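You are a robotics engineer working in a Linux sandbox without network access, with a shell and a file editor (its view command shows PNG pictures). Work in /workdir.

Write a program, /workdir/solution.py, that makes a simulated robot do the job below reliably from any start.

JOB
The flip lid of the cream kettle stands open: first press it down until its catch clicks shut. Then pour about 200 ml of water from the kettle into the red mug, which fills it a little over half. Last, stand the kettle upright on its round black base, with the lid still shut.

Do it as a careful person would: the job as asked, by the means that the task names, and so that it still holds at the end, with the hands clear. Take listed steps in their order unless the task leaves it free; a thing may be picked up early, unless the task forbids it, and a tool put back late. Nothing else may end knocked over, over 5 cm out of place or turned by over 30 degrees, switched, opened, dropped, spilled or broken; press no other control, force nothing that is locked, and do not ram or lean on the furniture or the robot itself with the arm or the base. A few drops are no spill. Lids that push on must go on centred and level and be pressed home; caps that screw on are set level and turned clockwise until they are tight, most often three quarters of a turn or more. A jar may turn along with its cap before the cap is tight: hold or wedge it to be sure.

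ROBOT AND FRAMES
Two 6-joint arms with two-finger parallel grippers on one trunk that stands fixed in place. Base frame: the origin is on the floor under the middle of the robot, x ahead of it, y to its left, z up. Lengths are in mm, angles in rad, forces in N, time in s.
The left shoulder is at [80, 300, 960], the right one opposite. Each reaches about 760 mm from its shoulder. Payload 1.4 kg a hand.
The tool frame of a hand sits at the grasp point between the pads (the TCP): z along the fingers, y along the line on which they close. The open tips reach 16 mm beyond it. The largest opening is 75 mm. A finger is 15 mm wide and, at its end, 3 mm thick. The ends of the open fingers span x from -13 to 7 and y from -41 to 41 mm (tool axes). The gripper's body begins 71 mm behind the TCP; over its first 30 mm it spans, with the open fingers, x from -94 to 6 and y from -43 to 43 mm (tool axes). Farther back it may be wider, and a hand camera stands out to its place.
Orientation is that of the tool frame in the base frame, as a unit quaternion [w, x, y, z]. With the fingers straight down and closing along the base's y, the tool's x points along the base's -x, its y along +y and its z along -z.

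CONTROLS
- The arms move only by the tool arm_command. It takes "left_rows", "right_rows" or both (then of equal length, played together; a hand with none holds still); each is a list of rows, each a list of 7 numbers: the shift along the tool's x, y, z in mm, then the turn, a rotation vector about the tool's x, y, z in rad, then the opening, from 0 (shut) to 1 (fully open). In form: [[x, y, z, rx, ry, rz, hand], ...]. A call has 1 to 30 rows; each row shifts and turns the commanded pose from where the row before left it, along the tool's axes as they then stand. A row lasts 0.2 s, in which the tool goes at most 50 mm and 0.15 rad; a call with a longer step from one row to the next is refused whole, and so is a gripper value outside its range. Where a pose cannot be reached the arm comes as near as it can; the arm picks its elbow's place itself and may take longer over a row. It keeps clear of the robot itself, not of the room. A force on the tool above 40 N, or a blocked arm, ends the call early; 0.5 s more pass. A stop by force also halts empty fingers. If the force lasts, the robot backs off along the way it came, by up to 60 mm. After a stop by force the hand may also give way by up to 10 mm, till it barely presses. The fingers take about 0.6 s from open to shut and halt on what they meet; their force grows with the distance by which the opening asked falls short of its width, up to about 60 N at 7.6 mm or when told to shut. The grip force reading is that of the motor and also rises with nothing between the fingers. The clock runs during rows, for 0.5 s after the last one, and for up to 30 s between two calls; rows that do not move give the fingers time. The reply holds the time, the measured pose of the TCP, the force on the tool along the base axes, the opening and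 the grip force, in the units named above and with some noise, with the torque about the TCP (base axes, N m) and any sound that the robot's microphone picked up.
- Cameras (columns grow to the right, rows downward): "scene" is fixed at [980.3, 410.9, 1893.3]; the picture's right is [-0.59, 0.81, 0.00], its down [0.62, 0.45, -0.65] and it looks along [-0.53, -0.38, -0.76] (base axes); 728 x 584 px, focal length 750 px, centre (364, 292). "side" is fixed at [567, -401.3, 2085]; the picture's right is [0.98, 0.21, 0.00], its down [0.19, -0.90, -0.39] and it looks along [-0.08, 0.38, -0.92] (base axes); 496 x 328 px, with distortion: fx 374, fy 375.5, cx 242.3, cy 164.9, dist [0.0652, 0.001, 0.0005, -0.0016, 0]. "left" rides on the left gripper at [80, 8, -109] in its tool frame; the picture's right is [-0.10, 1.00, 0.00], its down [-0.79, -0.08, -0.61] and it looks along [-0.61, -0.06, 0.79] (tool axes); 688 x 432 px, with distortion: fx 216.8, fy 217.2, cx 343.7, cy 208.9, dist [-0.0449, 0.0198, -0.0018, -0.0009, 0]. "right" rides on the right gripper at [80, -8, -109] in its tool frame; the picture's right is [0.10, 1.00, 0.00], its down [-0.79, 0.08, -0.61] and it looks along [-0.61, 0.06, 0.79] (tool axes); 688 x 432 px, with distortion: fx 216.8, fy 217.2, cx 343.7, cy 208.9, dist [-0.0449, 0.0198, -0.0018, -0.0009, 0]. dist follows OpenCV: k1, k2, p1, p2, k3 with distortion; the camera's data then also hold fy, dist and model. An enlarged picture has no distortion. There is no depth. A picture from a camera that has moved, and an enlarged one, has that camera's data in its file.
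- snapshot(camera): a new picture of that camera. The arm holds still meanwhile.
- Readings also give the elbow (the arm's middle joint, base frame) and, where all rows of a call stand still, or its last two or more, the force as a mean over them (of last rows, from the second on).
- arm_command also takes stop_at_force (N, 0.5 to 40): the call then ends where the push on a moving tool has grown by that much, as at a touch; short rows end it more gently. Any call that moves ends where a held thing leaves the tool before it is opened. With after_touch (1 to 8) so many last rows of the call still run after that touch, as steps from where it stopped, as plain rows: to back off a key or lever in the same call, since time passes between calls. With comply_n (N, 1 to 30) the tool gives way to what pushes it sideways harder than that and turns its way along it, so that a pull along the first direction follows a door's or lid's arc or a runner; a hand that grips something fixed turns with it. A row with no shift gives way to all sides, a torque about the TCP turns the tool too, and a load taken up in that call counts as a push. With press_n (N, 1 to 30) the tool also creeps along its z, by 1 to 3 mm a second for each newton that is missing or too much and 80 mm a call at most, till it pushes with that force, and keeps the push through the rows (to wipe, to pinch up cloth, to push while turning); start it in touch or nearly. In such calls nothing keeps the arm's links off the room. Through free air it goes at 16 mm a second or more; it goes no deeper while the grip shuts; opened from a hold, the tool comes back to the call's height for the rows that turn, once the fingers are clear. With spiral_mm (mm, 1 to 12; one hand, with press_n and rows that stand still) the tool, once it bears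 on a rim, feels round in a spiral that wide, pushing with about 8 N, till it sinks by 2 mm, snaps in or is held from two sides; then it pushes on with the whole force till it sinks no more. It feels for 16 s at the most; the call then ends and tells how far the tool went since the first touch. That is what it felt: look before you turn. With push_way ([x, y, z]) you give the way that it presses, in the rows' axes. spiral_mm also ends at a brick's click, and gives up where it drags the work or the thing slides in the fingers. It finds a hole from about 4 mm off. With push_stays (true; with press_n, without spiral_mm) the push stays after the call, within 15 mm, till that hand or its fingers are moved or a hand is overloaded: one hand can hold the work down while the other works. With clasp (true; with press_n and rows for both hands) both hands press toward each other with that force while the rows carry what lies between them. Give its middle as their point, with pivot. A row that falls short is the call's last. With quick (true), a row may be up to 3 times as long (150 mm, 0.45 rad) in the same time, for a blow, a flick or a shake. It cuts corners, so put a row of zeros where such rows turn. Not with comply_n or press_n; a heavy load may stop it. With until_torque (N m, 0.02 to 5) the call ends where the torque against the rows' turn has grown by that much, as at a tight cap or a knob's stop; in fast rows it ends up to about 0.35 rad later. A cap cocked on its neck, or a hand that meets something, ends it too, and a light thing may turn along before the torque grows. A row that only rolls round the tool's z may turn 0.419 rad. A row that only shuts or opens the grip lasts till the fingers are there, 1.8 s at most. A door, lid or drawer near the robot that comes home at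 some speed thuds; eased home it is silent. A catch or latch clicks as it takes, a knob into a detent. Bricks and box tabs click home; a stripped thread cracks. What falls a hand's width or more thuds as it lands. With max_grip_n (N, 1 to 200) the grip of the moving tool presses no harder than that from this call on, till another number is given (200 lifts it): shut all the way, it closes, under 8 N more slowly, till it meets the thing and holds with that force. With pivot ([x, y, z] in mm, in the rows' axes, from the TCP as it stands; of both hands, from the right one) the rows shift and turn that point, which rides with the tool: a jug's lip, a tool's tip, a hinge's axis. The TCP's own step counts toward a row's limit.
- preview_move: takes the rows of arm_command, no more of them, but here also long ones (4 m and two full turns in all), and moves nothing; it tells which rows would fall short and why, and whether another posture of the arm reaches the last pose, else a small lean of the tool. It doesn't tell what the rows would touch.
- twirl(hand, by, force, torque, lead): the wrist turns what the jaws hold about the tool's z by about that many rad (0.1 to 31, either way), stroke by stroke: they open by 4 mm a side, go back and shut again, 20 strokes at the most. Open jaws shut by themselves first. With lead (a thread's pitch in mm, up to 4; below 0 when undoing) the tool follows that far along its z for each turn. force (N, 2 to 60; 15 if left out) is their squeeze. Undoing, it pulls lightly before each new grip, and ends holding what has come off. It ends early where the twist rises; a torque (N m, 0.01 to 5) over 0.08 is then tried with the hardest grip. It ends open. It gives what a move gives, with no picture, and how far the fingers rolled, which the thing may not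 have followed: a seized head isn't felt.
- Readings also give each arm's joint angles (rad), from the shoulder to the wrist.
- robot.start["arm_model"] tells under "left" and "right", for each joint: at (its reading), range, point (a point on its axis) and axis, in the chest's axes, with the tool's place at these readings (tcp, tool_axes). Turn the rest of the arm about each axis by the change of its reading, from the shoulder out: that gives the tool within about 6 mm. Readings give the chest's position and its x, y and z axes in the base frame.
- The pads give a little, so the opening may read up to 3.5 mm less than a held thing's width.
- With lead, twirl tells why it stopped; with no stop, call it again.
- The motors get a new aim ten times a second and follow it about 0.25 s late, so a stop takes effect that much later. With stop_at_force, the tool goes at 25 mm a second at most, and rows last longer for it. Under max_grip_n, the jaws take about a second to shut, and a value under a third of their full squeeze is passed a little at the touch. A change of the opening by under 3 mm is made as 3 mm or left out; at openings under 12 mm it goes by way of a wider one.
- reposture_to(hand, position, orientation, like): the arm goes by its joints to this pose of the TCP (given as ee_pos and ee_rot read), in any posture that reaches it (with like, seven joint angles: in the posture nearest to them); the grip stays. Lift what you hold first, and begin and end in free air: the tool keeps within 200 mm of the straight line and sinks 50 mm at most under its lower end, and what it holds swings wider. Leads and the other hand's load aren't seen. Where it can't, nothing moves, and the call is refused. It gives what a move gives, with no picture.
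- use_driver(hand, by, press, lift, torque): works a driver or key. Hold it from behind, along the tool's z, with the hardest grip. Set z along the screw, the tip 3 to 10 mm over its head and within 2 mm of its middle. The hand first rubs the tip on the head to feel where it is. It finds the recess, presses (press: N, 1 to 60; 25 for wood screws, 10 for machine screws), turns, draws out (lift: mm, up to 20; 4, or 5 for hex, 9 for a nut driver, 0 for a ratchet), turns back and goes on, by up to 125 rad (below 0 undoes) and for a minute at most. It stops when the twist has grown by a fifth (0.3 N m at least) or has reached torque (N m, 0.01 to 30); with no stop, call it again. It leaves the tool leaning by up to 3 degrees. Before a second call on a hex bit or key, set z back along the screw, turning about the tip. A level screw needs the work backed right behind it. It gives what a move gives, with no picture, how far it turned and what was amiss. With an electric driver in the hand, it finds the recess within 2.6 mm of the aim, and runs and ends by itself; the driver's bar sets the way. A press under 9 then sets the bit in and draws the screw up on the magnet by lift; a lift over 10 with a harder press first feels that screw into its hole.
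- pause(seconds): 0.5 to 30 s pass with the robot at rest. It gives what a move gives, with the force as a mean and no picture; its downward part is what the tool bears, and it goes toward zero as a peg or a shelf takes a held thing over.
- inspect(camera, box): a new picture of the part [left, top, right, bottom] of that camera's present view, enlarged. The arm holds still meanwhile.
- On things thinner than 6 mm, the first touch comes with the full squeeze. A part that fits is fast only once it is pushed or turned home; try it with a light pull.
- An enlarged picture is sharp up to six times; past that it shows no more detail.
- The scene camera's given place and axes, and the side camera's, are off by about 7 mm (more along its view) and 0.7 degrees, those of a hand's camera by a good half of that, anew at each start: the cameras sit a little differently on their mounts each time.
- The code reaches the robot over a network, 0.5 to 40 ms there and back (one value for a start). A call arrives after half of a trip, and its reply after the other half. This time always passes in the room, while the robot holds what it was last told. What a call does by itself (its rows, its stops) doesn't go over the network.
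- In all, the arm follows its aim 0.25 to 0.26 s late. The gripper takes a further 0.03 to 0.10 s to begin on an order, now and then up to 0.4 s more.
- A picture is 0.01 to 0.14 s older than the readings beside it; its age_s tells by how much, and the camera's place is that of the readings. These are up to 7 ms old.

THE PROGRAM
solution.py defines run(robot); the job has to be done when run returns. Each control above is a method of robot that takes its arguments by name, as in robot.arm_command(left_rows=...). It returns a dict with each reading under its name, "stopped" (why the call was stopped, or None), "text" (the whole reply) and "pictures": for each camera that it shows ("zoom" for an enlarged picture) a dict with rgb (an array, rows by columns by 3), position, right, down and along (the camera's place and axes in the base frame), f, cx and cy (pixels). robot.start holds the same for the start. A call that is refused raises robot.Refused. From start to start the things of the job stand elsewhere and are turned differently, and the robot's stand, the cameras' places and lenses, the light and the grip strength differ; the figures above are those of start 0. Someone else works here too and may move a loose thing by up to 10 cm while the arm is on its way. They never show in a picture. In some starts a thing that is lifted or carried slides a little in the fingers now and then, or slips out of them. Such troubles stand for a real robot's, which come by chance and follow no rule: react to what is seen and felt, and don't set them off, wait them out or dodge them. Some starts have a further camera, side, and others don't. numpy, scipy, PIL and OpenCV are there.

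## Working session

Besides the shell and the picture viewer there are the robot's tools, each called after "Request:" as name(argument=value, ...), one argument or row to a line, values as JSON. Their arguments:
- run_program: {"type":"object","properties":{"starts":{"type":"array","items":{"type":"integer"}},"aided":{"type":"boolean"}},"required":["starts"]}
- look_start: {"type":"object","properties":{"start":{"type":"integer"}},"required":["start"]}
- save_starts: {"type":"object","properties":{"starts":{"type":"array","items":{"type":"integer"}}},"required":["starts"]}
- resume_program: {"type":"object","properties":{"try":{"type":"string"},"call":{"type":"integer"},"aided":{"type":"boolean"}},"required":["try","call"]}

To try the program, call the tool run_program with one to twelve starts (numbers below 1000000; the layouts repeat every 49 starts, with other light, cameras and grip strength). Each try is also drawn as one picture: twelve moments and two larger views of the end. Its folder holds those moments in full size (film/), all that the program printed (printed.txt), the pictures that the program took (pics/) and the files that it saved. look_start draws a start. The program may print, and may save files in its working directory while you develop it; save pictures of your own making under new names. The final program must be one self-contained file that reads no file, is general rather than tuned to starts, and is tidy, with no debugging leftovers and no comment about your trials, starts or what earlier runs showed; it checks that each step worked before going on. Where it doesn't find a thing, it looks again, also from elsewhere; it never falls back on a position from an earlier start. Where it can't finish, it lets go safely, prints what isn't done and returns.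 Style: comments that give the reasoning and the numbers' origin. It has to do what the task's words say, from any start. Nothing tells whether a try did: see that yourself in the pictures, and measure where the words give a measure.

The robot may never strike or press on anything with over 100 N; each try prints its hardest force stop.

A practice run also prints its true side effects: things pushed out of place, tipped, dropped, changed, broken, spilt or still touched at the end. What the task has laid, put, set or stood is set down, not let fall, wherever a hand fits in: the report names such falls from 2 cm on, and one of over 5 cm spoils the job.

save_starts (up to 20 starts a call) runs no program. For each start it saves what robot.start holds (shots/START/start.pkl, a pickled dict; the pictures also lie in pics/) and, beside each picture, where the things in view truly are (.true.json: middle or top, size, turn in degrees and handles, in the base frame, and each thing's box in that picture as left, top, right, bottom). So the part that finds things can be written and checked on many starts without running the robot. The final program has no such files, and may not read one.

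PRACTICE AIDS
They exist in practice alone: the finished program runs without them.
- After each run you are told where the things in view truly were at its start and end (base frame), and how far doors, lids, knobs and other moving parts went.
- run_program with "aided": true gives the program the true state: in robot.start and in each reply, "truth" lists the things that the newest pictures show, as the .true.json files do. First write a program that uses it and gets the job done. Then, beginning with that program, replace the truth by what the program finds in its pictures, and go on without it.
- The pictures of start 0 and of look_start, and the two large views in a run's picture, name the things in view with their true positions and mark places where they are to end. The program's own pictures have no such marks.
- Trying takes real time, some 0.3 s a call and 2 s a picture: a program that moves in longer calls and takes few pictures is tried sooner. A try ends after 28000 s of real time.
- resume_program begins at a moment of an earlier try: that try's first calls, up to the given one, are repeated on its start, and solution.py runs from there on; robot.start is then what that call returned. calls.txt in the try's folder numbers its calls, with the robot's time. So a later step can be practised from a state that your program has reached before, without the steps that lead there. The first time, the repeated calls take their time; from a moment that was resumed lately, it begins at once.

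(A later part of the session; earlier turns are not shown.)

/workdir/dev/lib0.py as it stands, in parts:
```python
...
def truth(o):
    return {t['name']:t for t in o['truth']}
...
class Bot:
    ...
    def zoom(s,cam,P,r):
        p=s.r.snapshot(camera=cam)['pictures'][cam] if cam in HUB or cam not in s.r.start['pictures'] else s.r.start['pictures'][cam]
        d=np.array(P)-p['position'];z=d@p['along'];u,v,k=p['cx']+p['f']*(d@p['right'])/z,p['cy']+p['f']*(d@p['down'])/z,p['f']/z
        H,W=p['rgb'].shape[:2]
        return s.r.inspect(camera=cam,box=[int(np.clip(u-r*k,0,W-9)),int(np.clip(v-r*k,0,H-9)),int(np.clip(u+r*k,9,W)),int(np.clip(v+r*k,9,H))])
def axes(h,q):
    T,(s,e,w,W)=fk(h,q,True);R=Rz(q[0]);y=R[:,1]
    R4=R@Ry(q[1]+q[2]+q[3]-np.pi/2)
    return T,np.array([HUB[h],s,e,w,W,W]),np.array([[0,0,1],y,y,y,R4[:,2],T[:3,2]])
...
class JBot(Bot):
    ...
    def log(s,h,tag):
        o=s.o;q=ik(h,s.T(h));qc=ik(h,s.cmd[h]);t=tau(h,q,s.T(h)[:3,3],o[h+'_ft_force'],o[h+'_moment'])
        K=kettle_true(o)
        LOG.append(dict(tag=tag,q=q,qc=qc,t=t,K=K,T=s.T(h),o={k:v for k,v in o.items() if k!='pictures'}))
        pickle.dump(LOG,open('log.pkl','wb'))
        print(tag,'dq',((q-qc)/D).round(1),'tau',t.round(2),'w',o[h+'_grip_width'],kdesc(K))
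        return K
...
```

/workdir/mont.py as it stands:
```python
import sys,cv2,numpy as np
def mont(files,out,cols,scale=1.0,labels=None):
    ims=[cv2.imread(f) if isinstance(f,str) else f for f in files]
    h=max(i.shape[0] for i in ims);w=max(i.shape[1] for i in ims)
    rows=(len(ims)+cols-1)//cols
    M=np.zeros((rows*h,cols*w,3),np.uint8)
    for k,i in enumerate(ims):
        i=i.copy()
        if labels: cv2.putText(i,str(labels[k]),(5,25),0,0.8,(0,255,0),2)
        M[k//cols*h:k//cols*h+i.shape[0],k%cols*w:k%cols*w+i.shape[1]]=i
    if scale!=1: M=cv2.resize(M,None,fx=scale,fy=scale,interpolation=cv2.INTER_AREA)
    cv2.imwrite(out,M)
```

View /workdir/v/a.png

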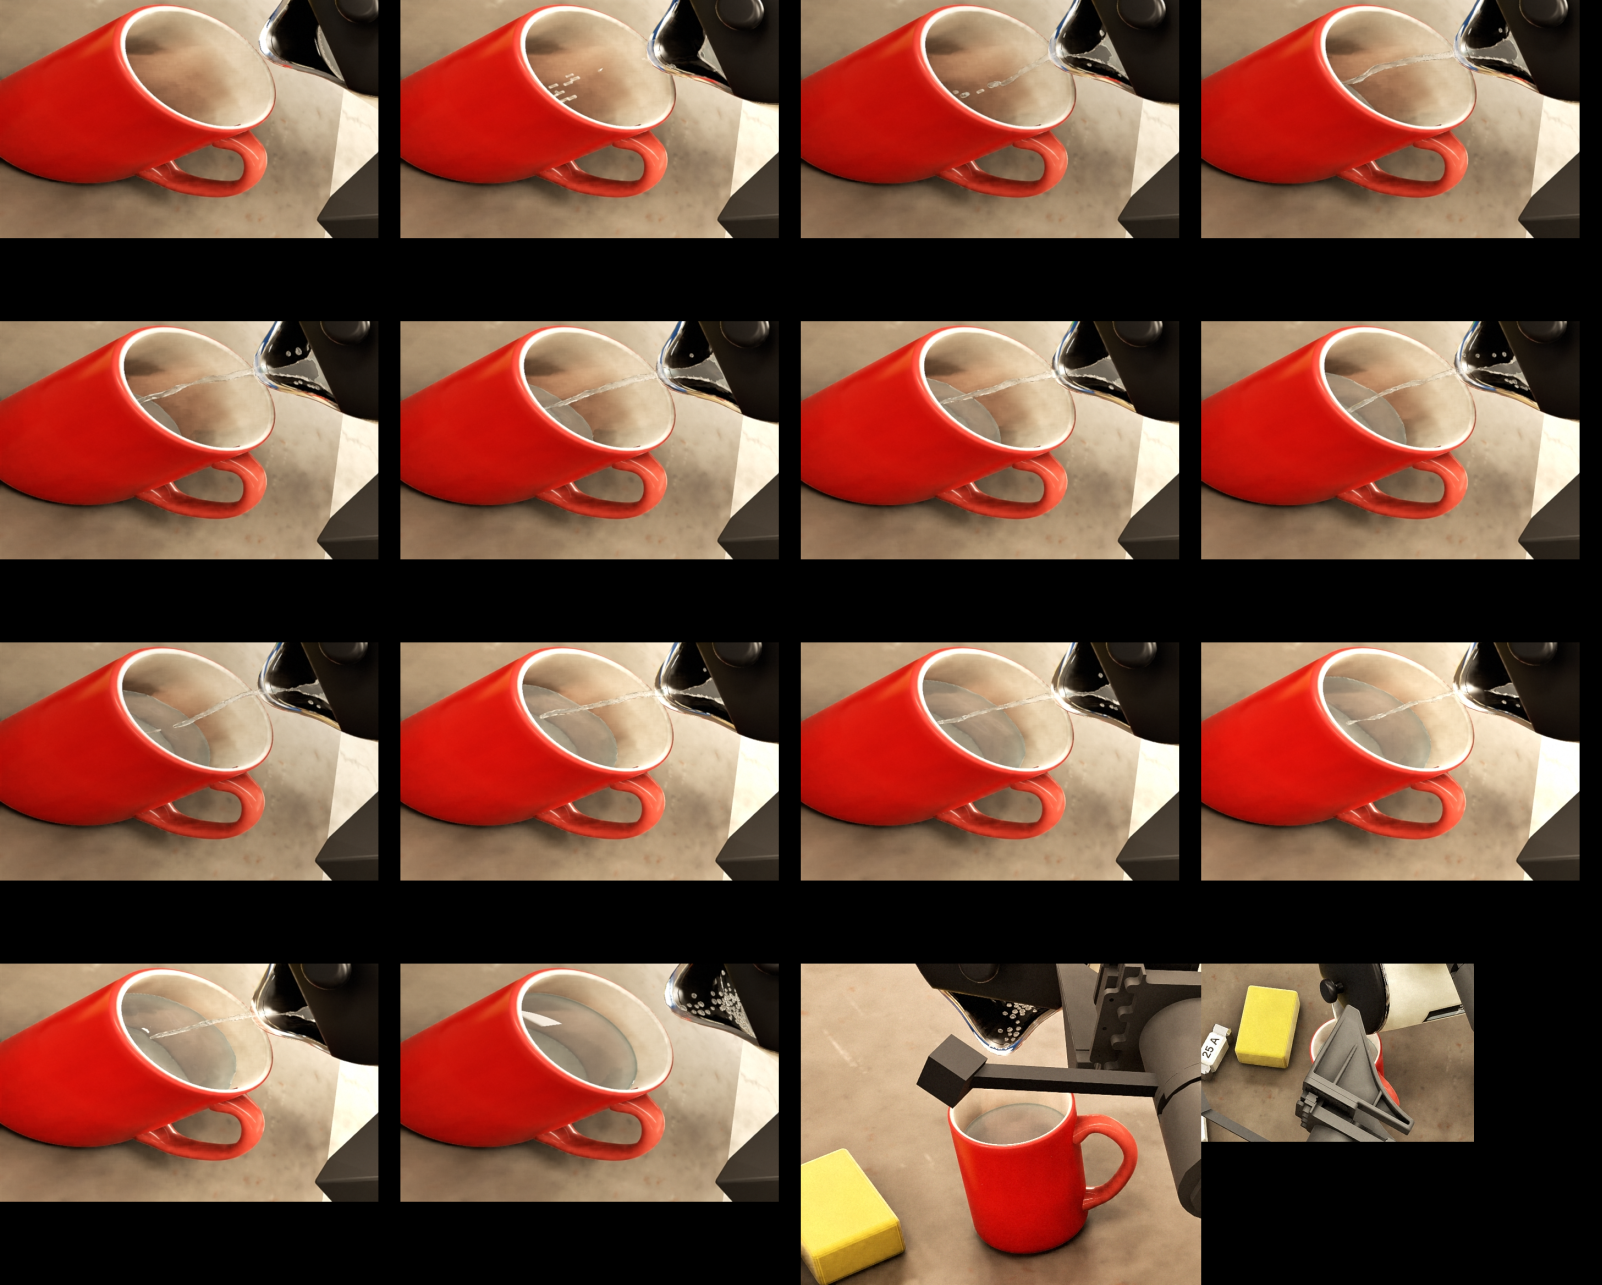

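```bash
cd /workdir
python -c "
from mont import mont;import glob
f=['runs/016_start17/pics/%s.png'%n for n in ('041_left','073_zoom','086_zoom','100_zoom')]
mont(f,'v/a.png',2,1)"; cat runs/016_start17/pics/100_zoom.json; cat runs/016_start17/pics/099_left.json
```

```text
{"position": [610.0, -115.9, 1228.0], "right": [-0.35, 0.2953, 0.889], "down": [-0.4926, 0.7492, -0.4428], "along": [-0.7967, -0.5929, -0.1166], "f": 560.6, "cx": 955.1, "cy": 207.1, "age_s": 0.038}{"position": [610.0, -115.9, 1228.0], "right": [-0.35, 0.2953, 0.889], "down": [-0.4926, 0.7492, -0.4428], "along": [-0.7967, -0.5929, -0.1166], "f": 216.8, "cx": 343.7, "cy": 208.9, "fy": 217.2, "dist": [-0.0449, 0.0198, -0.0018, -0.0009, 0], "model": "radial", "age_s": 0.018}
```

View /workdir/v/a.png

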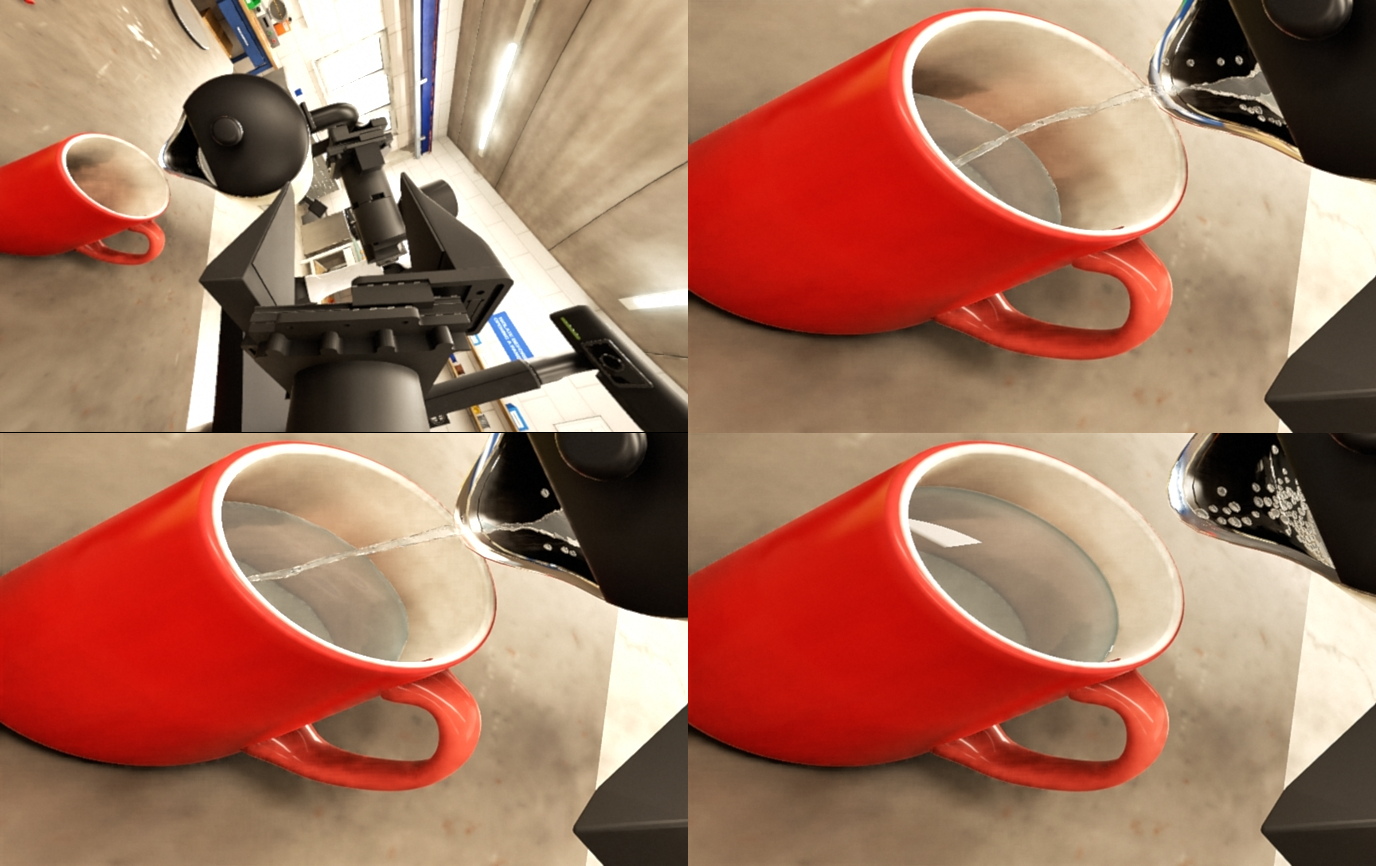

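```bash
cd /workdir && python -c "
from mont import mont;import glob
f=[glob.glob('shots/%d/pics/*scene.png'%s)[0] for s in range(39)]
mont(f,'v/a.png',7,0.36,list(range(39)))"
```

```text
(no output)
```

View /workdir/v/a.png

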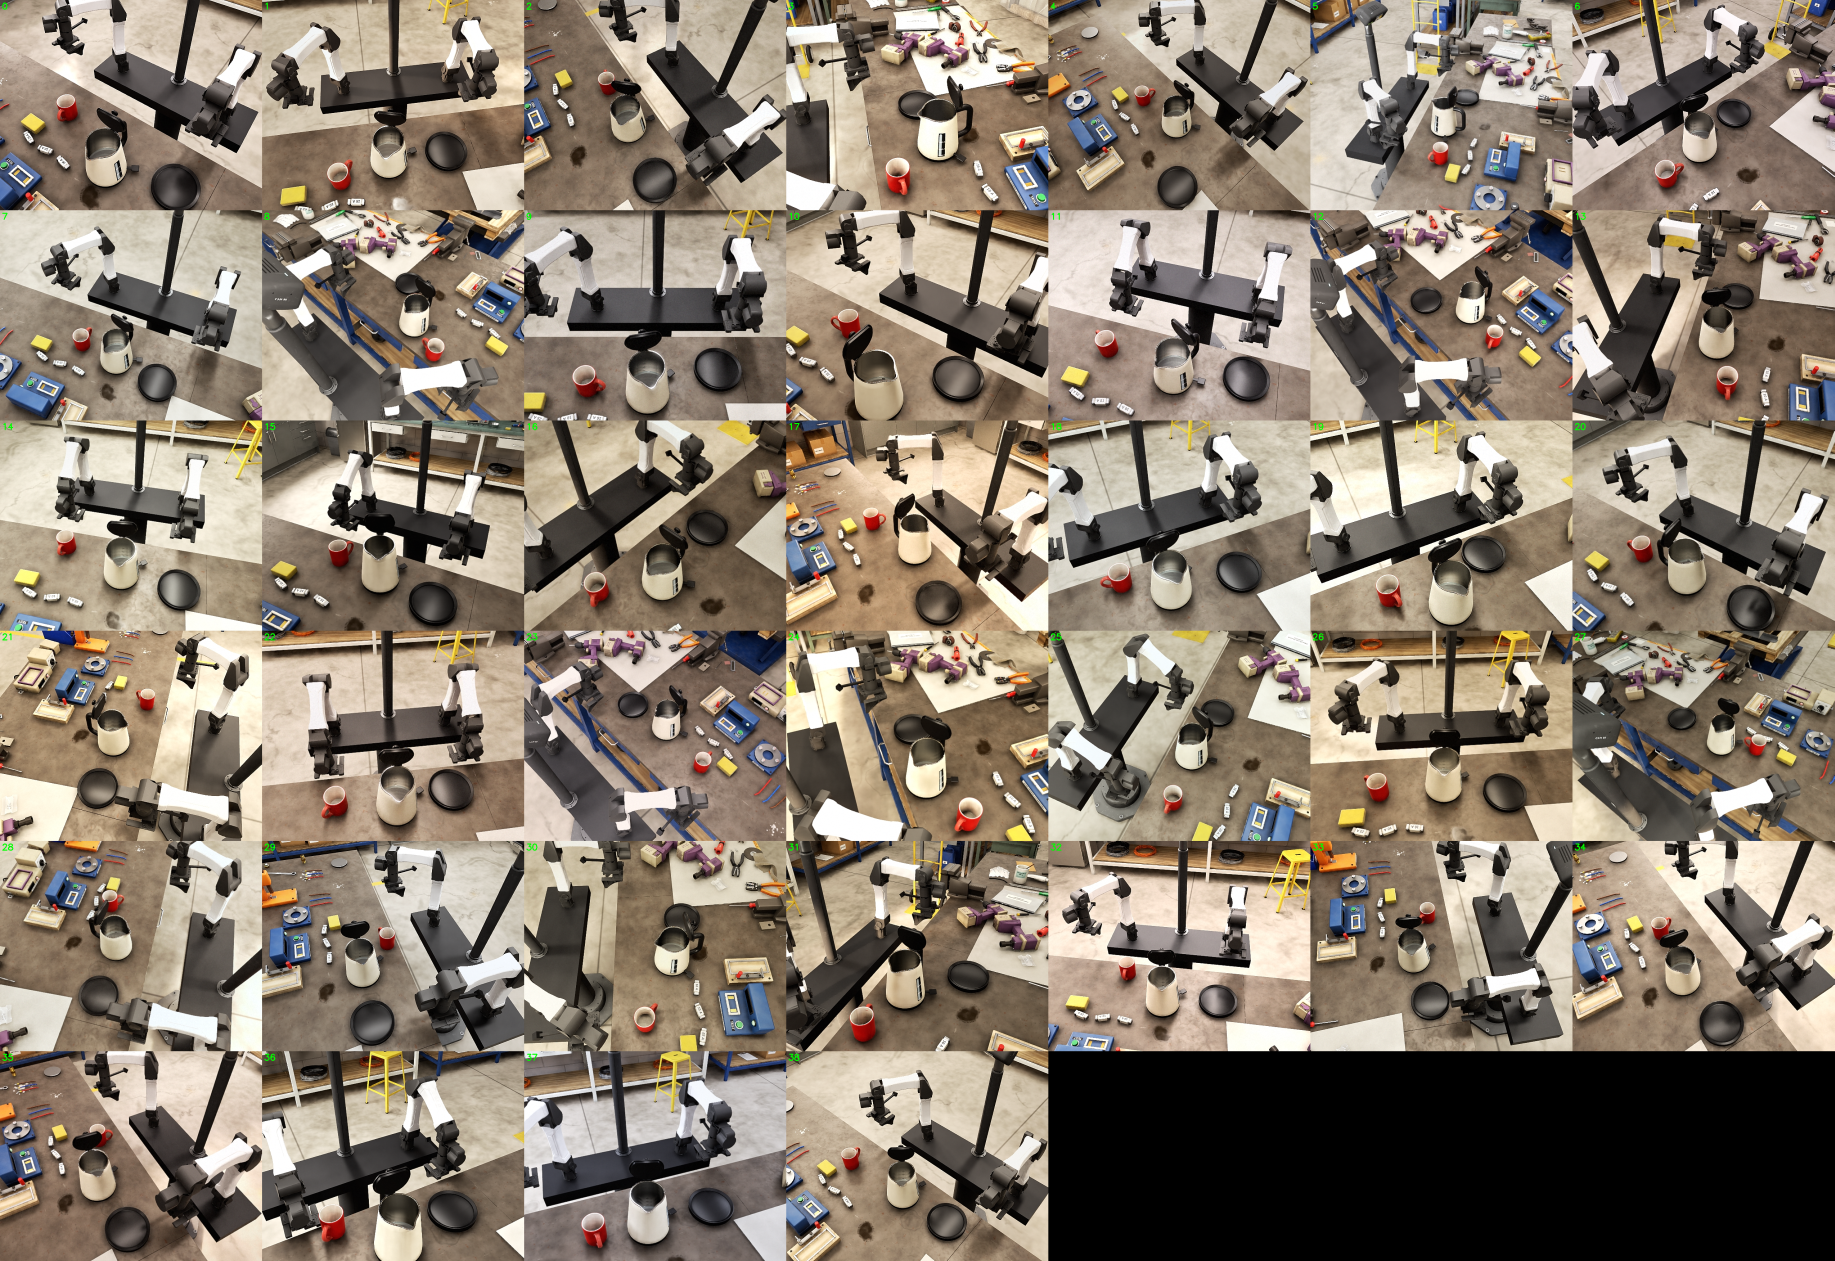

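```bash
cd /workdir && ls runs/005_start3/pics && python -c "
from mont import mont;import glob
f=[sorted(glob.glob('runs/005_start%d/pics/*zoom.png'%s))[0] for s in (3,5,21,30,15,31)]
mont(f,'v/a.png',3,0.85)"; cat runs/005_start3/truth.json | head -c 1500; cat shots/3/pics/000_scene.true.json | head -c 1500
```

```text
000_left.json
000_left.png
000_right.json
000_right.png
000_scene.json
000_scene.png
000_side.json
000_side.png
001_zoom.json
001_zoom.png
002_zoom.json
002_zoom.png
003_zoom.json
003_zoom.png
004_zoom.json
004_zoom.png
005_zoom.json
005_zoom.png
006_zoom.json
006_zoom.png
[{"name": "kettle lid", "centre": [655.0, -59.0, 1186.0], "handles": [[676.0, -58.0, 1206.0]], "moves": "turns", "axis": [-0.08, 1.0, 0.0], "pivot": [663.0, -59.0, 1129.0], "now": 81.8, "shut_open": [0.0, 82.0]}, {"name": "kettle", "centre": [633.0, -61.0, 1028.0], "size": [219.0, 156.0, 196.0], "yaw": 5.0, "tilt": 0, "foot_top_z": [930.0, 1126.0], "handles": [[727.0, -54.0, 1043.0]]}, {"name": "mug", "centre": [426.0, -212.0, 977.0], "size": [116.0, 78.0, 95.0], "yaw": -83.0, "tilt": 0, "foot_top_z": [930.0, 1025.0], "handles": [[433.0, -265.0, 985.0]]}, {"name": "kettle base", "centre": [585.0, 187.0, 942.0], "size": [179.0, 179.0, 23.0], "yaw": 48.0, "tilt": 1, "foot_top_z": [930.0, 955.0]}, {"name": "battery pack", "centre": [542.0, 594.0, 966.0], "size": [114.0, 72.0, 58.0], "yaw": 138.0, "tilt": 91, "foot_top_z": [930.0, 1003.0]}, {"name": "assembly bench third drawer", "centre": [556.0, 200.0, 762.0], "handles": [[339.0, 200.0, 782.0]], "moves": "slides", "axis": [-1.0, 0.0, 0.0], "now": 0.0, "shut_open": [0.0, 379.0]}, {"name": "cordless drill pack right latch", "centre": [575.0, 571.0, 1000.0], "handles": [[578.0, 575.0, 1002.0]], "moves": "turns", "axis": [-0.74, 0.67, 0.0],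 "pivot": [561.0, 555.0, 999.0], "now": -0.0, "shut_open": [0.0, 8.0]}, {"name": "bench sponge", "centre": [650.0, -450.0, 945.0], "corners": [[679.0, -493.0, 947.0], [679.0, -407.0, 947.0], [621.0, -407.0, 947.0], [621.0, -493.0, 947.0]], "top_z": 960.0}, {"name": "assembly bench fourth drawer",{"time_s": 0.0, "things": [{"name": "kettle lid", "centre": [655.0, -59.0, 1186.0], "handles": [[676.0, -58.0, 1206.0]], "moves": "turns", "axis": [-0.08, 1.0, 0.0], "pivot": [663.0, -59.0, 1129.0], "now": 81.8, "shut_open": [0.0, 82.0], "box": [446, 210, 492, 302]}, {"name": "kettle", "centre": [633.0, -61.0, 1028.0], "size": [219.0, 156.0, 196.0], "yaw": 5.0, "tilt": 0, "foot_top_z": [930.0, 1126.0], "handles": [[727.0, -54.0, 1043.0]], "box": [364, 274, 520, 451]}, {"name": "mug", "centre": [426.0, -212.0, 977.0], "size": [116.0, 78.0, 95.0], "yaw": -83.0, "tilt": 0, "foot_top_z": [930.0, 1025.0], "handles": [[433.0, -265.0, 985.0]], "box": [276, 438, 344, 542]}, {"name": "kettle base", "centre": [585.0, 187.0, 942.0], "size": [179.0, 179.0, 23.0], "yaw": 48.0, "tilt": 1, "foot_top_z": [930.0, 955.0], "box": [311, 249, 419, 333]}, {"name": "battery pack", "centre": [542.0, 594.0, 966.0], "size": [114.0, 72.0, 58.0], "yaw": 138.0, "tilt": 91, "foot_top_z": [930.0, 1003.0], "box": [263, 124, 328, 181]}, {"name": "assembly bench third drawer", "centre": [556.0, 200.0, 762.0], "handles": [[339.0, 200.0, 782.0]], "moves": "slides", "axis": [-1.0, 0.0, 0.0], "now": 0.0, "shut_open": [0.0, 379.0], "box": [220, 347, 237, 409]}, {"name": "cordless drill pack right latch", "centre": [575.0, 571.0, 1000.0], "handles": [[578.0, 575.0, 1002.0]], "moves": "turns", "axis": [-0.74, 0.67, 0.0], "pivot": [561.0, 555.0, 999.0], "now": -0.0, "shut_open": [0.0, 8.0], "box": [307, 135, 322, 147
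```

View /workdir/v/a.png

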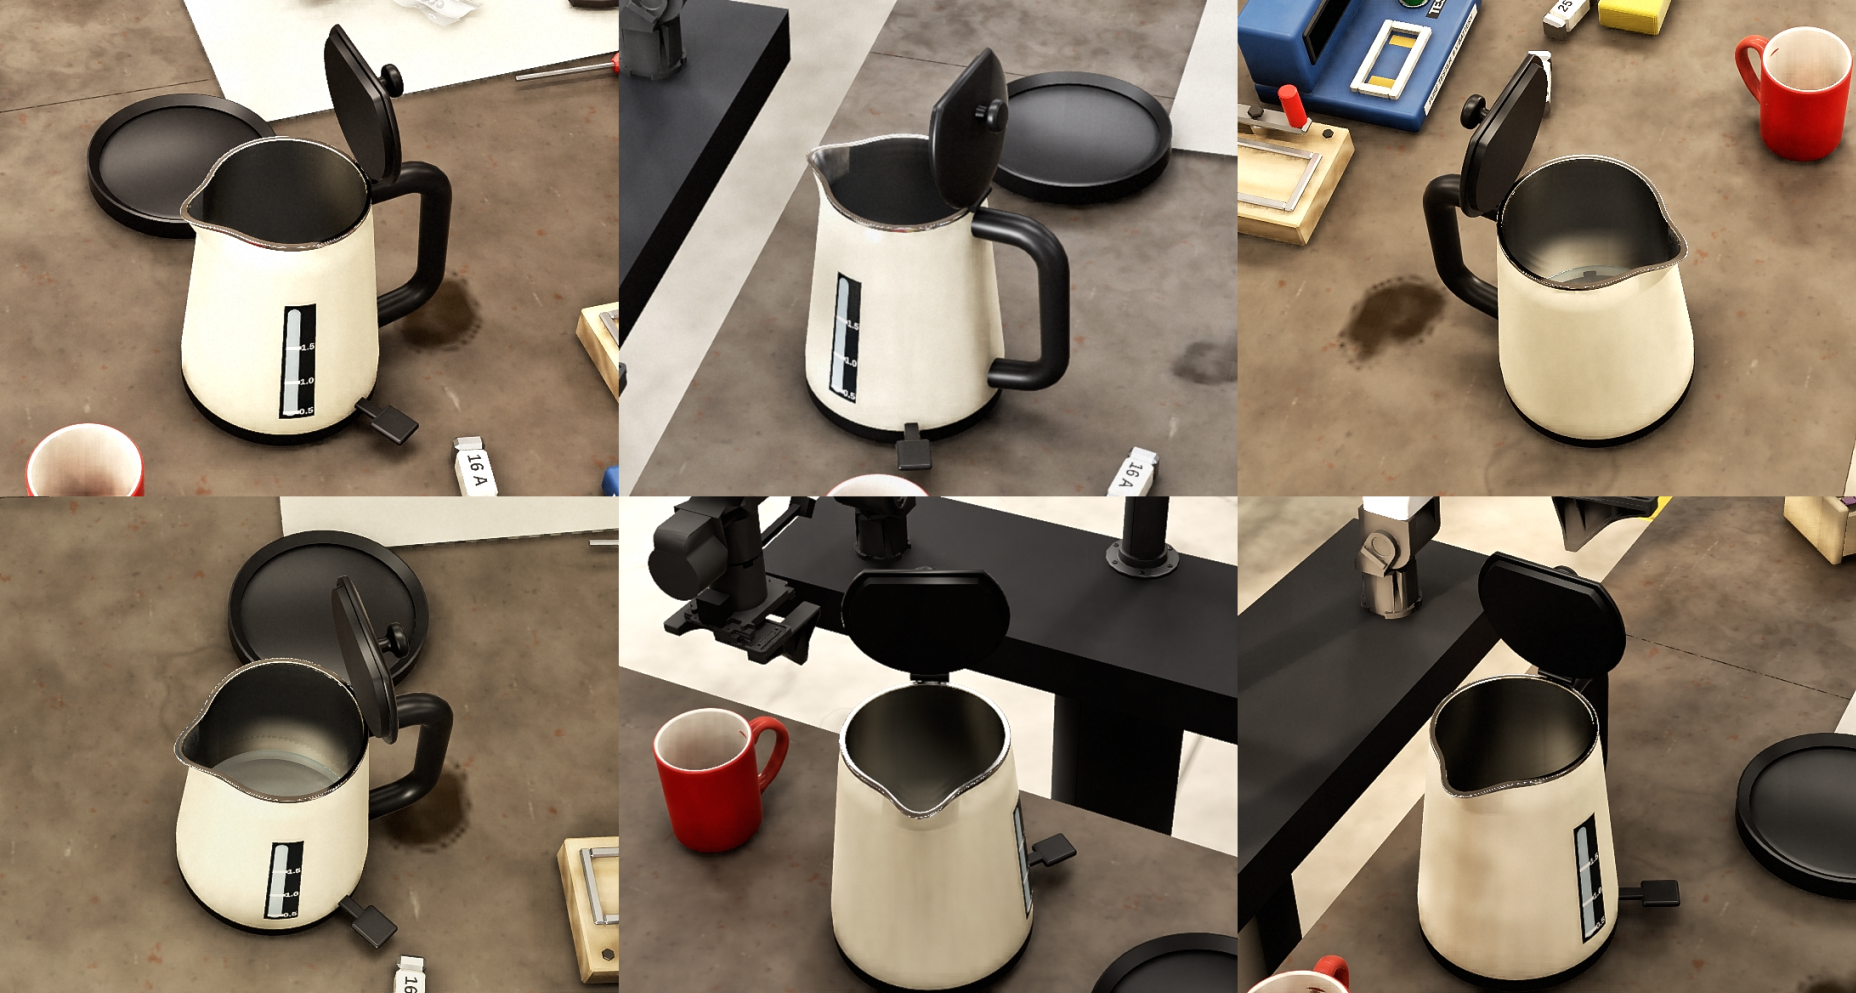

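```bash
mkdir -p /workdir/src && cd /workdir && cat > src/a_geom.py <<'EOF'
import cv2
import numpy as np
from scipy.spatial.transform import Rotation

DEG = np.pi / 180
BENCH = 930.0  # height of the bench top


# ---------------------------------------------------------------- poses (4 x 4, mm)

def turn(vector):
    return Rotation.from_rotvec(vector).as_matrix()


def turn_of(matrix):
    return Rotation.from_matrix(matrix).as_rotvec()


def rx(a):
    c, s = np.cos(a), np.sin(a)
    return np.array([[1, 0, 0], [0, c, -s], [0, s, c]])


def ry(a):
    c, s = np.cos(a), np.sin(a)
    return np.array([[c, 0, s], [0, 1, 0], [-s, 0, c]])


def rz(a):
    c, s = np.cos(a), np.sin(a)
    return np.array([[c, -s, 0], [s, c, 0], [0, 0, 1]])


def pose(rotation=np.eye(3), at=(0, 0, 0)):
    result = np.eye(4)
    result[:3, :3], result[:3, 3] = rotation, at
    return result


def shift(x, y, z):
    return pose(at=(x, y, z))


def inverse(p):
    return pose(p[:3, :3].T, -p[:3, :3].T @ p[:3, 3])


def apply(p, points):
    return np.asarray(points, float) @ p[:3, :3].T + p[:3, 3]


def norm(v):
    return np.linalg.norm(v, axis=-1)


def unit(v):
    return v / np.maximum(norm(v), 1e-9)[..., None]


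def wrap(angle):
    return (angle + np.pi) % (2 * np.pi) - np.pi


def yaw_of(p):
    """Heading of a pose, taken from its y axis so that it also holds for a tipped kettle."""
    return np.arctan2(-p[0, 1], p[1, 1])


def standing(x, y, yaw=0.0, z=BENCH):
    return pose(rz(yaw), (x, y, z))


def blend(a, b, t):
    rotation = a[:3, :3] @ turn(t * turn_of(a[:3, :3].T @ b[:3, :3]))
    return pose(rotation, a[:3, 3] + t * (b[:3, 3] - a[:3, 3]))

EOF
cat > dev/shapes0.py <<'EOF'
# parametric shapes, for calibration only
SCENERY, BLACK, STEEL, CREAM, RED, WHITE = range(6)
def skin(rings, paints):
    rings = np.asarray(rings, float)
    a, b = rings[:-1], rings[1:]
    quads = np.stack([a, np.roll(a, -1, 1), np.roll(b, -1, 1), b], 2)
    return quads.reshape(-1, 4, 3), np.repeat(np.broadcast_to(paints, len(a)), rings.shape[1])
def rings_of(profile, sides=48):
    a = np.arange(sides) * 2 * np.pi / sides
    return np.array([np.c_[r * np.cos(a), r * np.sin(a), np.full(sides, z)] for r, z in profile])
def tube(path, across, wide, paint):
    path = np.asarray(path, float)
    for _ in range(2):
        path = np.vstack([path[:1], np.stack([.75 * path[:-1] + .25 * path[1:], .25 * path[:-1] + .75 * path[1:]], 1).reshape(-1, 2), path[-1:]])
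    along = unit(np.gradient(path, axis=0))
    a = np.arange(12) * np.pi / 6
    return skin([np.c_[x + across * dz * np.cos(a), wide * np.sin(a), z - across * dx * np.cos(a)] for (x, z), (dx, dz) in zip(path, along)], paint)
def join(*m): return np.concatenate([q for q, _ in m]), np.concatenate([p for _, p in m])
P0=dict(rf=76,zf=14,r1=78,z1=26,r2=73.5,r3=67.5,r4=61.5,r5=60.5,zt=196,sp=18,spw=20,spz=165,spd=0,
 bx=130,br=11.5,bw=11.5,hz0=52,hz0b=60,hz1=174,hz1b=176,hc=25,
 l0=42,l1=152,la=-90,lw=10,
 lr=60,lz0=197,lz1=203,ld=208,lc=-40,lu=192,lur=54,kr=12,kz0=220,kz1=230,ks=6,kx=0,
 sa=-58,s0=98,s1=122,sw=12,sz=22,st=3,
 mr=39,mr0=37,mri=35.5,mh=95,mf=7,mx=71,mz0=25,mz1=80,mt=5,mw=6,
 Br=89.5,Bh=23,Bh0=20,Bri=80,Bf=19)
def kettle_mesh(p,lid=0):
    g=type('o',(),p)
    prof=[(0,0),(g.rf,0),(g.rf,g.zf),(g.r1-1,g.zf+2),(g.r1,g.z1)]
    zs=[g.l0,60,80,100,120,138,g.l1,165,175,185,g.zt-3]
    prof+=[(np.interp(z,[g.z1,75,125,175,g.zt-3],[g.r1,g.r2,g.r3,g.r4,g.r5]),z) for z in zs]
    n=len(prof)
    prof+=[(g.r5,g.zt),(g.r5-3,g.zt),(58,170),(62,130),(67,90),(72,50),(0,50)]
    R=rings_of(prof,72);a=np.arange(72)*5.
    bump=np.exp(-((a-180)/g.spw)**2)
    for r,(rad,z) in zip(R,prof):
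        w=np.clip((z-g.spz)/(g.zt-g.spz),0,1)**1.5
        if rad: r[:,:2]*=(1+g.sp*w*bump/rad)[:,None];r[:,2]+=g.spd*w*bump
    q,c=skin(R,[BLACK]*2+[CREAM]*(n-3)+[STEEL]*7)
    m=q.mean(1);ang=np.arctan2(m[:,1],m[:,0])/DEG
    c[(c==CREAM)&(abs(ang+90)<10)&(m[:,2]>g.l0)&(m[:,2]<g.l1)]=BLACK
    h=tube([(74,g.hz0),(g.bx-g.hc,g.hz0b-3),(g.bx,g.hz0b),(g.bx,g.hz0b+g.hc),(g.bx,g.hz1b-g.hc),(g.bx,g.hz1b),(g.bx-g.hc,g.hz1b),(60,g.hz1)],g.br,g.bw,BLACK)
    L=rings_of([(0,g.lu),(g.lur,g.lu),(g.lur,g.lz0),(g.lr,g.lz0),(g.lr,g.lz1),(40,g.lz1+(g.ld-g.lz1)*.55),(20,g.ld-.6),(0,g.ld)]);L[...,0]=np.maximum(L[...,0],g.lc)
    k=rings_of([(g.ks,g.ld),(g.ks,g.kz0),(g.kr-2,g.kz0),(g.kr,g.kz0+3),(g.kr,g.kz1-3),(g.kr-3,g.kz1),(0,g.kz1)],16)+[g.kx,0,0]
    H=shift(61.5,0,199)@pose(ry(lid))@shift(-61.5,0,-199)
    s=np.array([[(x,w*sy,g.sz+g.st*sz) for sy,sz in((1,1),(-1,1),(-1,-1),(1,-1))] for x,w in((77,5),(g.s0,5),(g.s0,g.sw),(g.s1,g.sw),(g.s1,0))])@rz(g.sa*DEG).T
    return join((q,c),h,skin(apply(H,L),BLACK),skin(apply(H,k),BLACK),skin(s,BLACK))
def mug_mesh(p):
    g=type('o',(),p)
    b=skin(rings_of([(0,0),(g.mr0-3,0),(g.mr0,4),(g.mr,16),(g.mr,40),(g.mr,65),(g.mr,g.mh-2),(g.mr-1.5,g.mh),(g.mri,g.mh-1),(g.mri,65),(g.mri,35),(g.mri,g.mf),(0,g.mf)]),[RED]*7+[WHITE]*5)
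    h=tube([(39,g.mz0),(g.mx-14,g.mz0+4),(g.mx,g.mz0+22),(g.mx,g.mz1-12),(g.mx-14,g.mz1+2),(39,g.mz1)],g.mt,g.mw,RED)
    return join(b,h)
def base_mesh(p):
    g=type('o',(),p)
    return skin(rings_of([(g.Br,0),(g.Br,g.Bh0),(g.Br-3,g.Bh),(g.Bri,g.Bh),(g.Bri-2,g.Bf),(40,g.Bf),(0,g.Bf)]),BLACK)
EOF
cat > dev/vis0.py <<'EOF'
LEVEL = np.array([2, 0, 1, 3, 0, 0])
class View:
    def __init__(s, pic):
        s.eye = np.array(pic['position'], float)
        u, _, vt = np.linalg.svd(np.array([pic['right'], pic['down'], pic['along']], float))
        s.axes = u @ vt
        s.f = np.array([pic['f'], pic.get('fy', pic['f'])]); s.c = np.array([pic['cx'], pic['cy']])
        s.dist = pic.get('dist')
        s.rgb = pic['rgb']; x = cv2.GaussianBlur(s.rgb.astype(np.float32), (0, 0), 0.8) + 20
        s.maps = np.dstack([np.log(x.mean(2)), 0.8*np.log(x[..., 0] / x[..., 1])])
    def project(s, P):
        d = (P - s.eye) @ s.axes.T
        xy = d[..., :2] / np.maximum(d[..., 2:], 1)
        if s.dist is not None:
            k1, k2, p1, p2, _ = s.dist; x, y = xy[..., 0], xy[..., 1]; r = x*x + y*y
            xy = xy * (1 + k1*r + k2*r*r)[..., None] + np.stack([2*p1*x*y + p2*(r + 2*x*x), p1*(r + 2*y*y) + 2*p2*x*y], -1)
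        return xy * s.f + s.c
    def sample(s, P, img=None):
        uv = (s.project(P) - 0.5).astype(np.float32)
        return cv2.remap(s.maps if img is None else img, uv[..., 0], uv[..., 1], cv2.INTER_LINEAR, borderValue=(np.nan,)*3)
def outline(mesh, eye, spacing=4.0, mm=0.4):
    quads, paints = mesh
    mids = quads.mean(1)
    facing = (np.cross(quads[:, 2] - quads[:, 0], quads[:, 3] - quads[:, 1]) * (eye - mids)).sum(1) > 0
    centre = (mids.min(0) + mids.max(0)) / 2
    z = unit(centre - eye); x = unit(np.cross(z, [0.1, 0.2, 1])); axes = np.array([x, np.cross(z, x), z])
    f = norm(centre - eye) / mm
    d = (quads - eye) @ axes.T
    uv = f * d[..., :2] / np.maximum(d[..., 2:], 20)
    corner = np.maximum(uv.min((0, 1)), -900) - 8
    w, h = (np.minimum(uv.max((0, 1)), 900) - corner + 8).astype(int)
    depth = d[..., 2].mean(1)
    ids = np.full((h, w), -1, np.int32); px = np.round((uv - corner) * 16).astype(np.int32)
    order = np.argsort(-norm(mids - eye))
    for i in order[facing[order]]: cv2.fillConvexPoly(ids, px[i], int(i), shift=4)
    paint = np.r_[paints, SCENERY].astype(np.uint8)[ids]
    out = []
    for p in set(paints):
        mask = (paint == p).astype(np.uint8)
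        for c in cv2.findContours(mask, cv2.RETR_LIST, cv2.CHAIN_APPROX_NONE)[0]:
            c = c[:, 0]
            if len(c) < 30: continue
            t = unit((np.roll(c, -5, 0) - np.roll(c, 5, 0)).astype(float)); n = np.c_[-t[:, 1], t[:, 0]]
            k = int(spacing / mm); c, n = c[::k], n[::k]
            def at(o):
                u = np.round(c + o * n).astype(int); return ids[u[:, 1], u[:, 0]], paint[u[:, 1], u[:, 0]]
            (i, a), (j, b) = at(-2), at(4)
            keep = (a == p) & (b != p) & (at(-5)[1] == a) & (at(7)[1] == b) & ((b == SCENERY) | (b > p))
            dj = np.where(j < 0, 1e9, depth[j]); face = np.where(depth[i] <= dj, i, j)
            ray = np.c_[(c + corner) / f, np.ones(len(c))]
            P = eye + (ray * depth[face][:, None]) @ axes
            out.append(np.c_[P, unit(np.cross(np.cross(ray, np.c_[n, np.zeros(len(n))]), ray)) @ axes, a, b, face][keep])
    out = np.vstack(out); a, b = out[:, 6].astype(int), out[:, 7].astype(int)
    red = (a == RED) * 1.0 - (b == RED)
    return out[:, :3], out[:, 3:6], np.c_[np.sign(LEVEL[a] - LEVEL[b]) * (red == 0), red], out[:, 8].astype(int)
def edges(view, P, N, C, reach, step):
    t = np.arange(-reach - 2*step, reach + 2.01*step, step)
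    v = (view.sample(P[:, None] + t[:, None] * N[:, None]) * C[:, None]).sum(2)
    seen = ~np.isnan(v).any(1); v = np.nan_to_num(v)
    g = v[:, :-2] - v[:, 2:]; t = t[1:-1]
    peak = (g[:, 1:-1] >= g[:, :-2]) & (g[:, 1:-1] > g[:, 2:])
    sc = np.where(peak, np.tanh(g[:, 1:-1] / 0.25), 0) * np.exp(-0.5 * (t[1:-1] / (0.8*reach)) ** 2)
    k = sc.argmax(1) + 1; r = np.arange(len(k))
    a, b, c = g[r, k-1], g[r, k], g[r, k+1]
    off = t[k] + step * np.clip(0.5 * (a - c) / np.minimum(a - 2*b + c, -1e-6), -1, 1)
    return off, np.where(seen & (sc.max(1) > 0.1), np.tanh(b / 0.15), 0), seen
def refine(view, mesh, T, sig, reaches=(16, 12, 8, 6, 4, 3, 2.5)):
    T0 = T; mid = mesh[0].mean((0, 1))
    for reach in reaches:
        p, n, C, face = outline(mesh, apply(inverse(T), view.eye))
        for _ in range(2):
            P, N, c = apply(T, p), n @ T[:3, :3].T, apply(T, mid)
            off, w, seen = edges(view, P, N, C, reach, max(reach / 10, 0.8*norm(c - view.eye) / view.f[0]))
            J = np.c_[N, np.cross(P - c, N)]
            e0 = np.r_[apply(T0, mid) - c, turn_of(T0[:3, :3] @ T[:3, :3].T)]; x = np.zeros(6)
            for _ in range(4):
                ww = w / (1 + ((off - J @ x) / (reach / 4)) ** 2) / (reach / 2) ** 2
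                x = np.linalg.solve(J.T @ (J * ww[:, None]) + np.diag(1 / sig ** 2), J.T @ (ww * off) + e0 / sig ** 2)
            T = pose(turn(x[3:]), c + x[:3]) @ shift(*-c) @ T
    return T, dict(P=P, N=N, off=off - J @ x, w=w, seen=seen, J=J, face=face, n=n)
def draw(view, r, scale=1):
    im = cv2.resize(view.rgb[..., ::-1].copy(), None, fx=scale, fy=scale)
    for u, o, w in zip(view.project(r['P']) * scale, r['off'], r['w']):
        if np.abs(u).max() < 5000: cv2.circle(im, tuple(int(v) for v in u), 1, (0, 255, 0) if w > .3 and abs(o) < 1 else (255, 0, 255), -1)
    return im
EOF
cat > dev/cal.py <<'EOF'
import json,glob,sys,time
for f in ('src/a_geom.py','dev/shapes0.py','dev/vis0.py'): exec(open('/workdir/'+f).read())
sys.path.insert(0,'/workdir');from mont import mont
np.set_printoptions(precision=2,suppress=True,linewidth=200)
def load(f):
    p=json.load(open(f[:-4]+'.json'));p['rgb']=cv2.imread(f)[...,::-1].copy();return p
def truths(th):
    th={t['name']:t for t in th};o={}
    for n,k,d in(('kettle','kettle',31.5),('mug','mug',19),('kettle base','base',0)):
        if n in th:
            t=th[n];y=t['yaw']*DEG;o[k]=standing(t['centre'][0]-d*np.cos(y),t['centre'][1]-d*np.sin(y),y)
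    return o
EOF
cat > t.py <<'EOF'
exec(open('dev/cal.py').read())
ims=[]
for s in (3,5,21,30,15,31):
    tr=truths(json.load(open(f'runs/005_start{s}/truth.json')))
    v=View(load(f'runs/005_start{s}/pics/001_zoom.png'))
    t=time.time()
    T,r=refine(v,kettle_mesh(P0,82*DEG),tr['kettle'],np.array([20,20,20,.02,.02,.1]),(24,20,16,12,8,6,4,3))
    print(s,time.time()-t,T[:3,3]-tr['kettle'][:3,3],turn_of(T[:3,:3]@tr['kettle'][:3,:3].T)/DEG,len(r['w']),((r['w']>.3)&(abs(r['off'])<1)).mean())
    ims.append(draw(v,r)[:,130:600])
mont(ims,'v/a.png',3,1)
EOF
python t.py
```

```text
Traceback (most recent call last):
  File "/workdir/t.py", line 7, in <module>
    T,r=refine(v,kettle_mesh(P0,82*DEG),tr['kettle'],np.array([20,20,20,.02,.02,.1]),(24,20,16,12,8,6,4,3))
        ~~~~~~^^^^^^^^^^^^^^^^^^^^^^^^^^^^^^^^^^^^^^^^^^^^^^^^^^^^^^^^^^^^^^^^^^^^^^^^^^^^^^^^^^^^^^^^^^^^^
  File "<string>", line 70, in refine
  File "<string>", line 48, in outline
  File "<string>", line 46, in at
IndexError: index 802 is out of bounds for axis 0 with size 802
```

View /workdir/v/a.png

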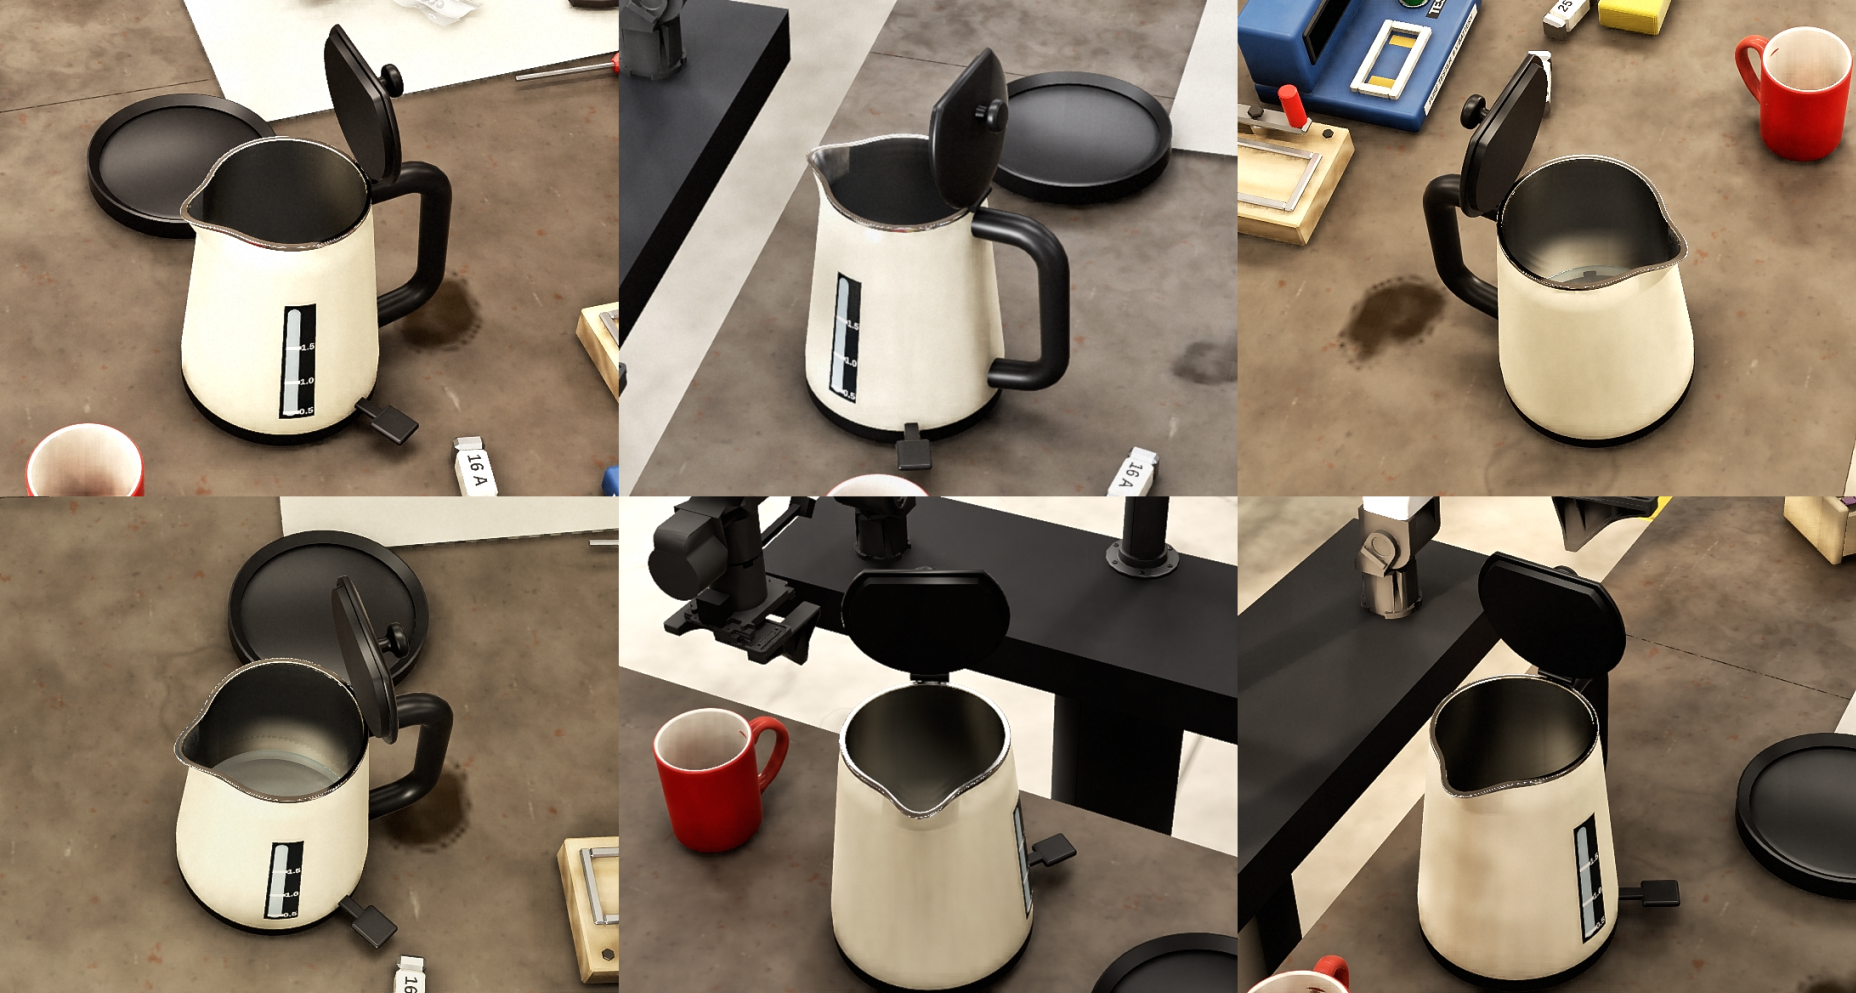

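```bash
cd /workdir && sed -i 's/u = np.round(c + o \* n).astype(int);/u = np.clip(np.round(c + o * n).astype(int), 0, (w - 1, h - 1));/' dev/vis0.py && python t.py
```

```text
3 0.09662890434265137 [16.24 16.86 -4.27] [-1.12  0.36 -0.71] 421 0.5106888361045131
5 0.0965428352355957 [  3.53  23.15 -14.78] [-1.07 -1.36 -1.34] 433 0.45727482678983833
21 0.07631850242614746 [  2.48  -5.95 -14.89] [ 1.69  0.95 -1.07] 313 0.5143769968051118
30 0.08619499206542969 [  8.27   5.04 -31.73] [-2.12  0.76 -1.08] 385 0.4727272727272727
15 0.08419942855834961 [ 7.26  2.56 -9.94] [ 0.71 -1.69  0.5 ] 311 0.4758842443729904
31 0.08830618858337402 [-11.32  -2.49 -14.35] [-1.94 -0.17  0.15] 377 0.583554376657825
```

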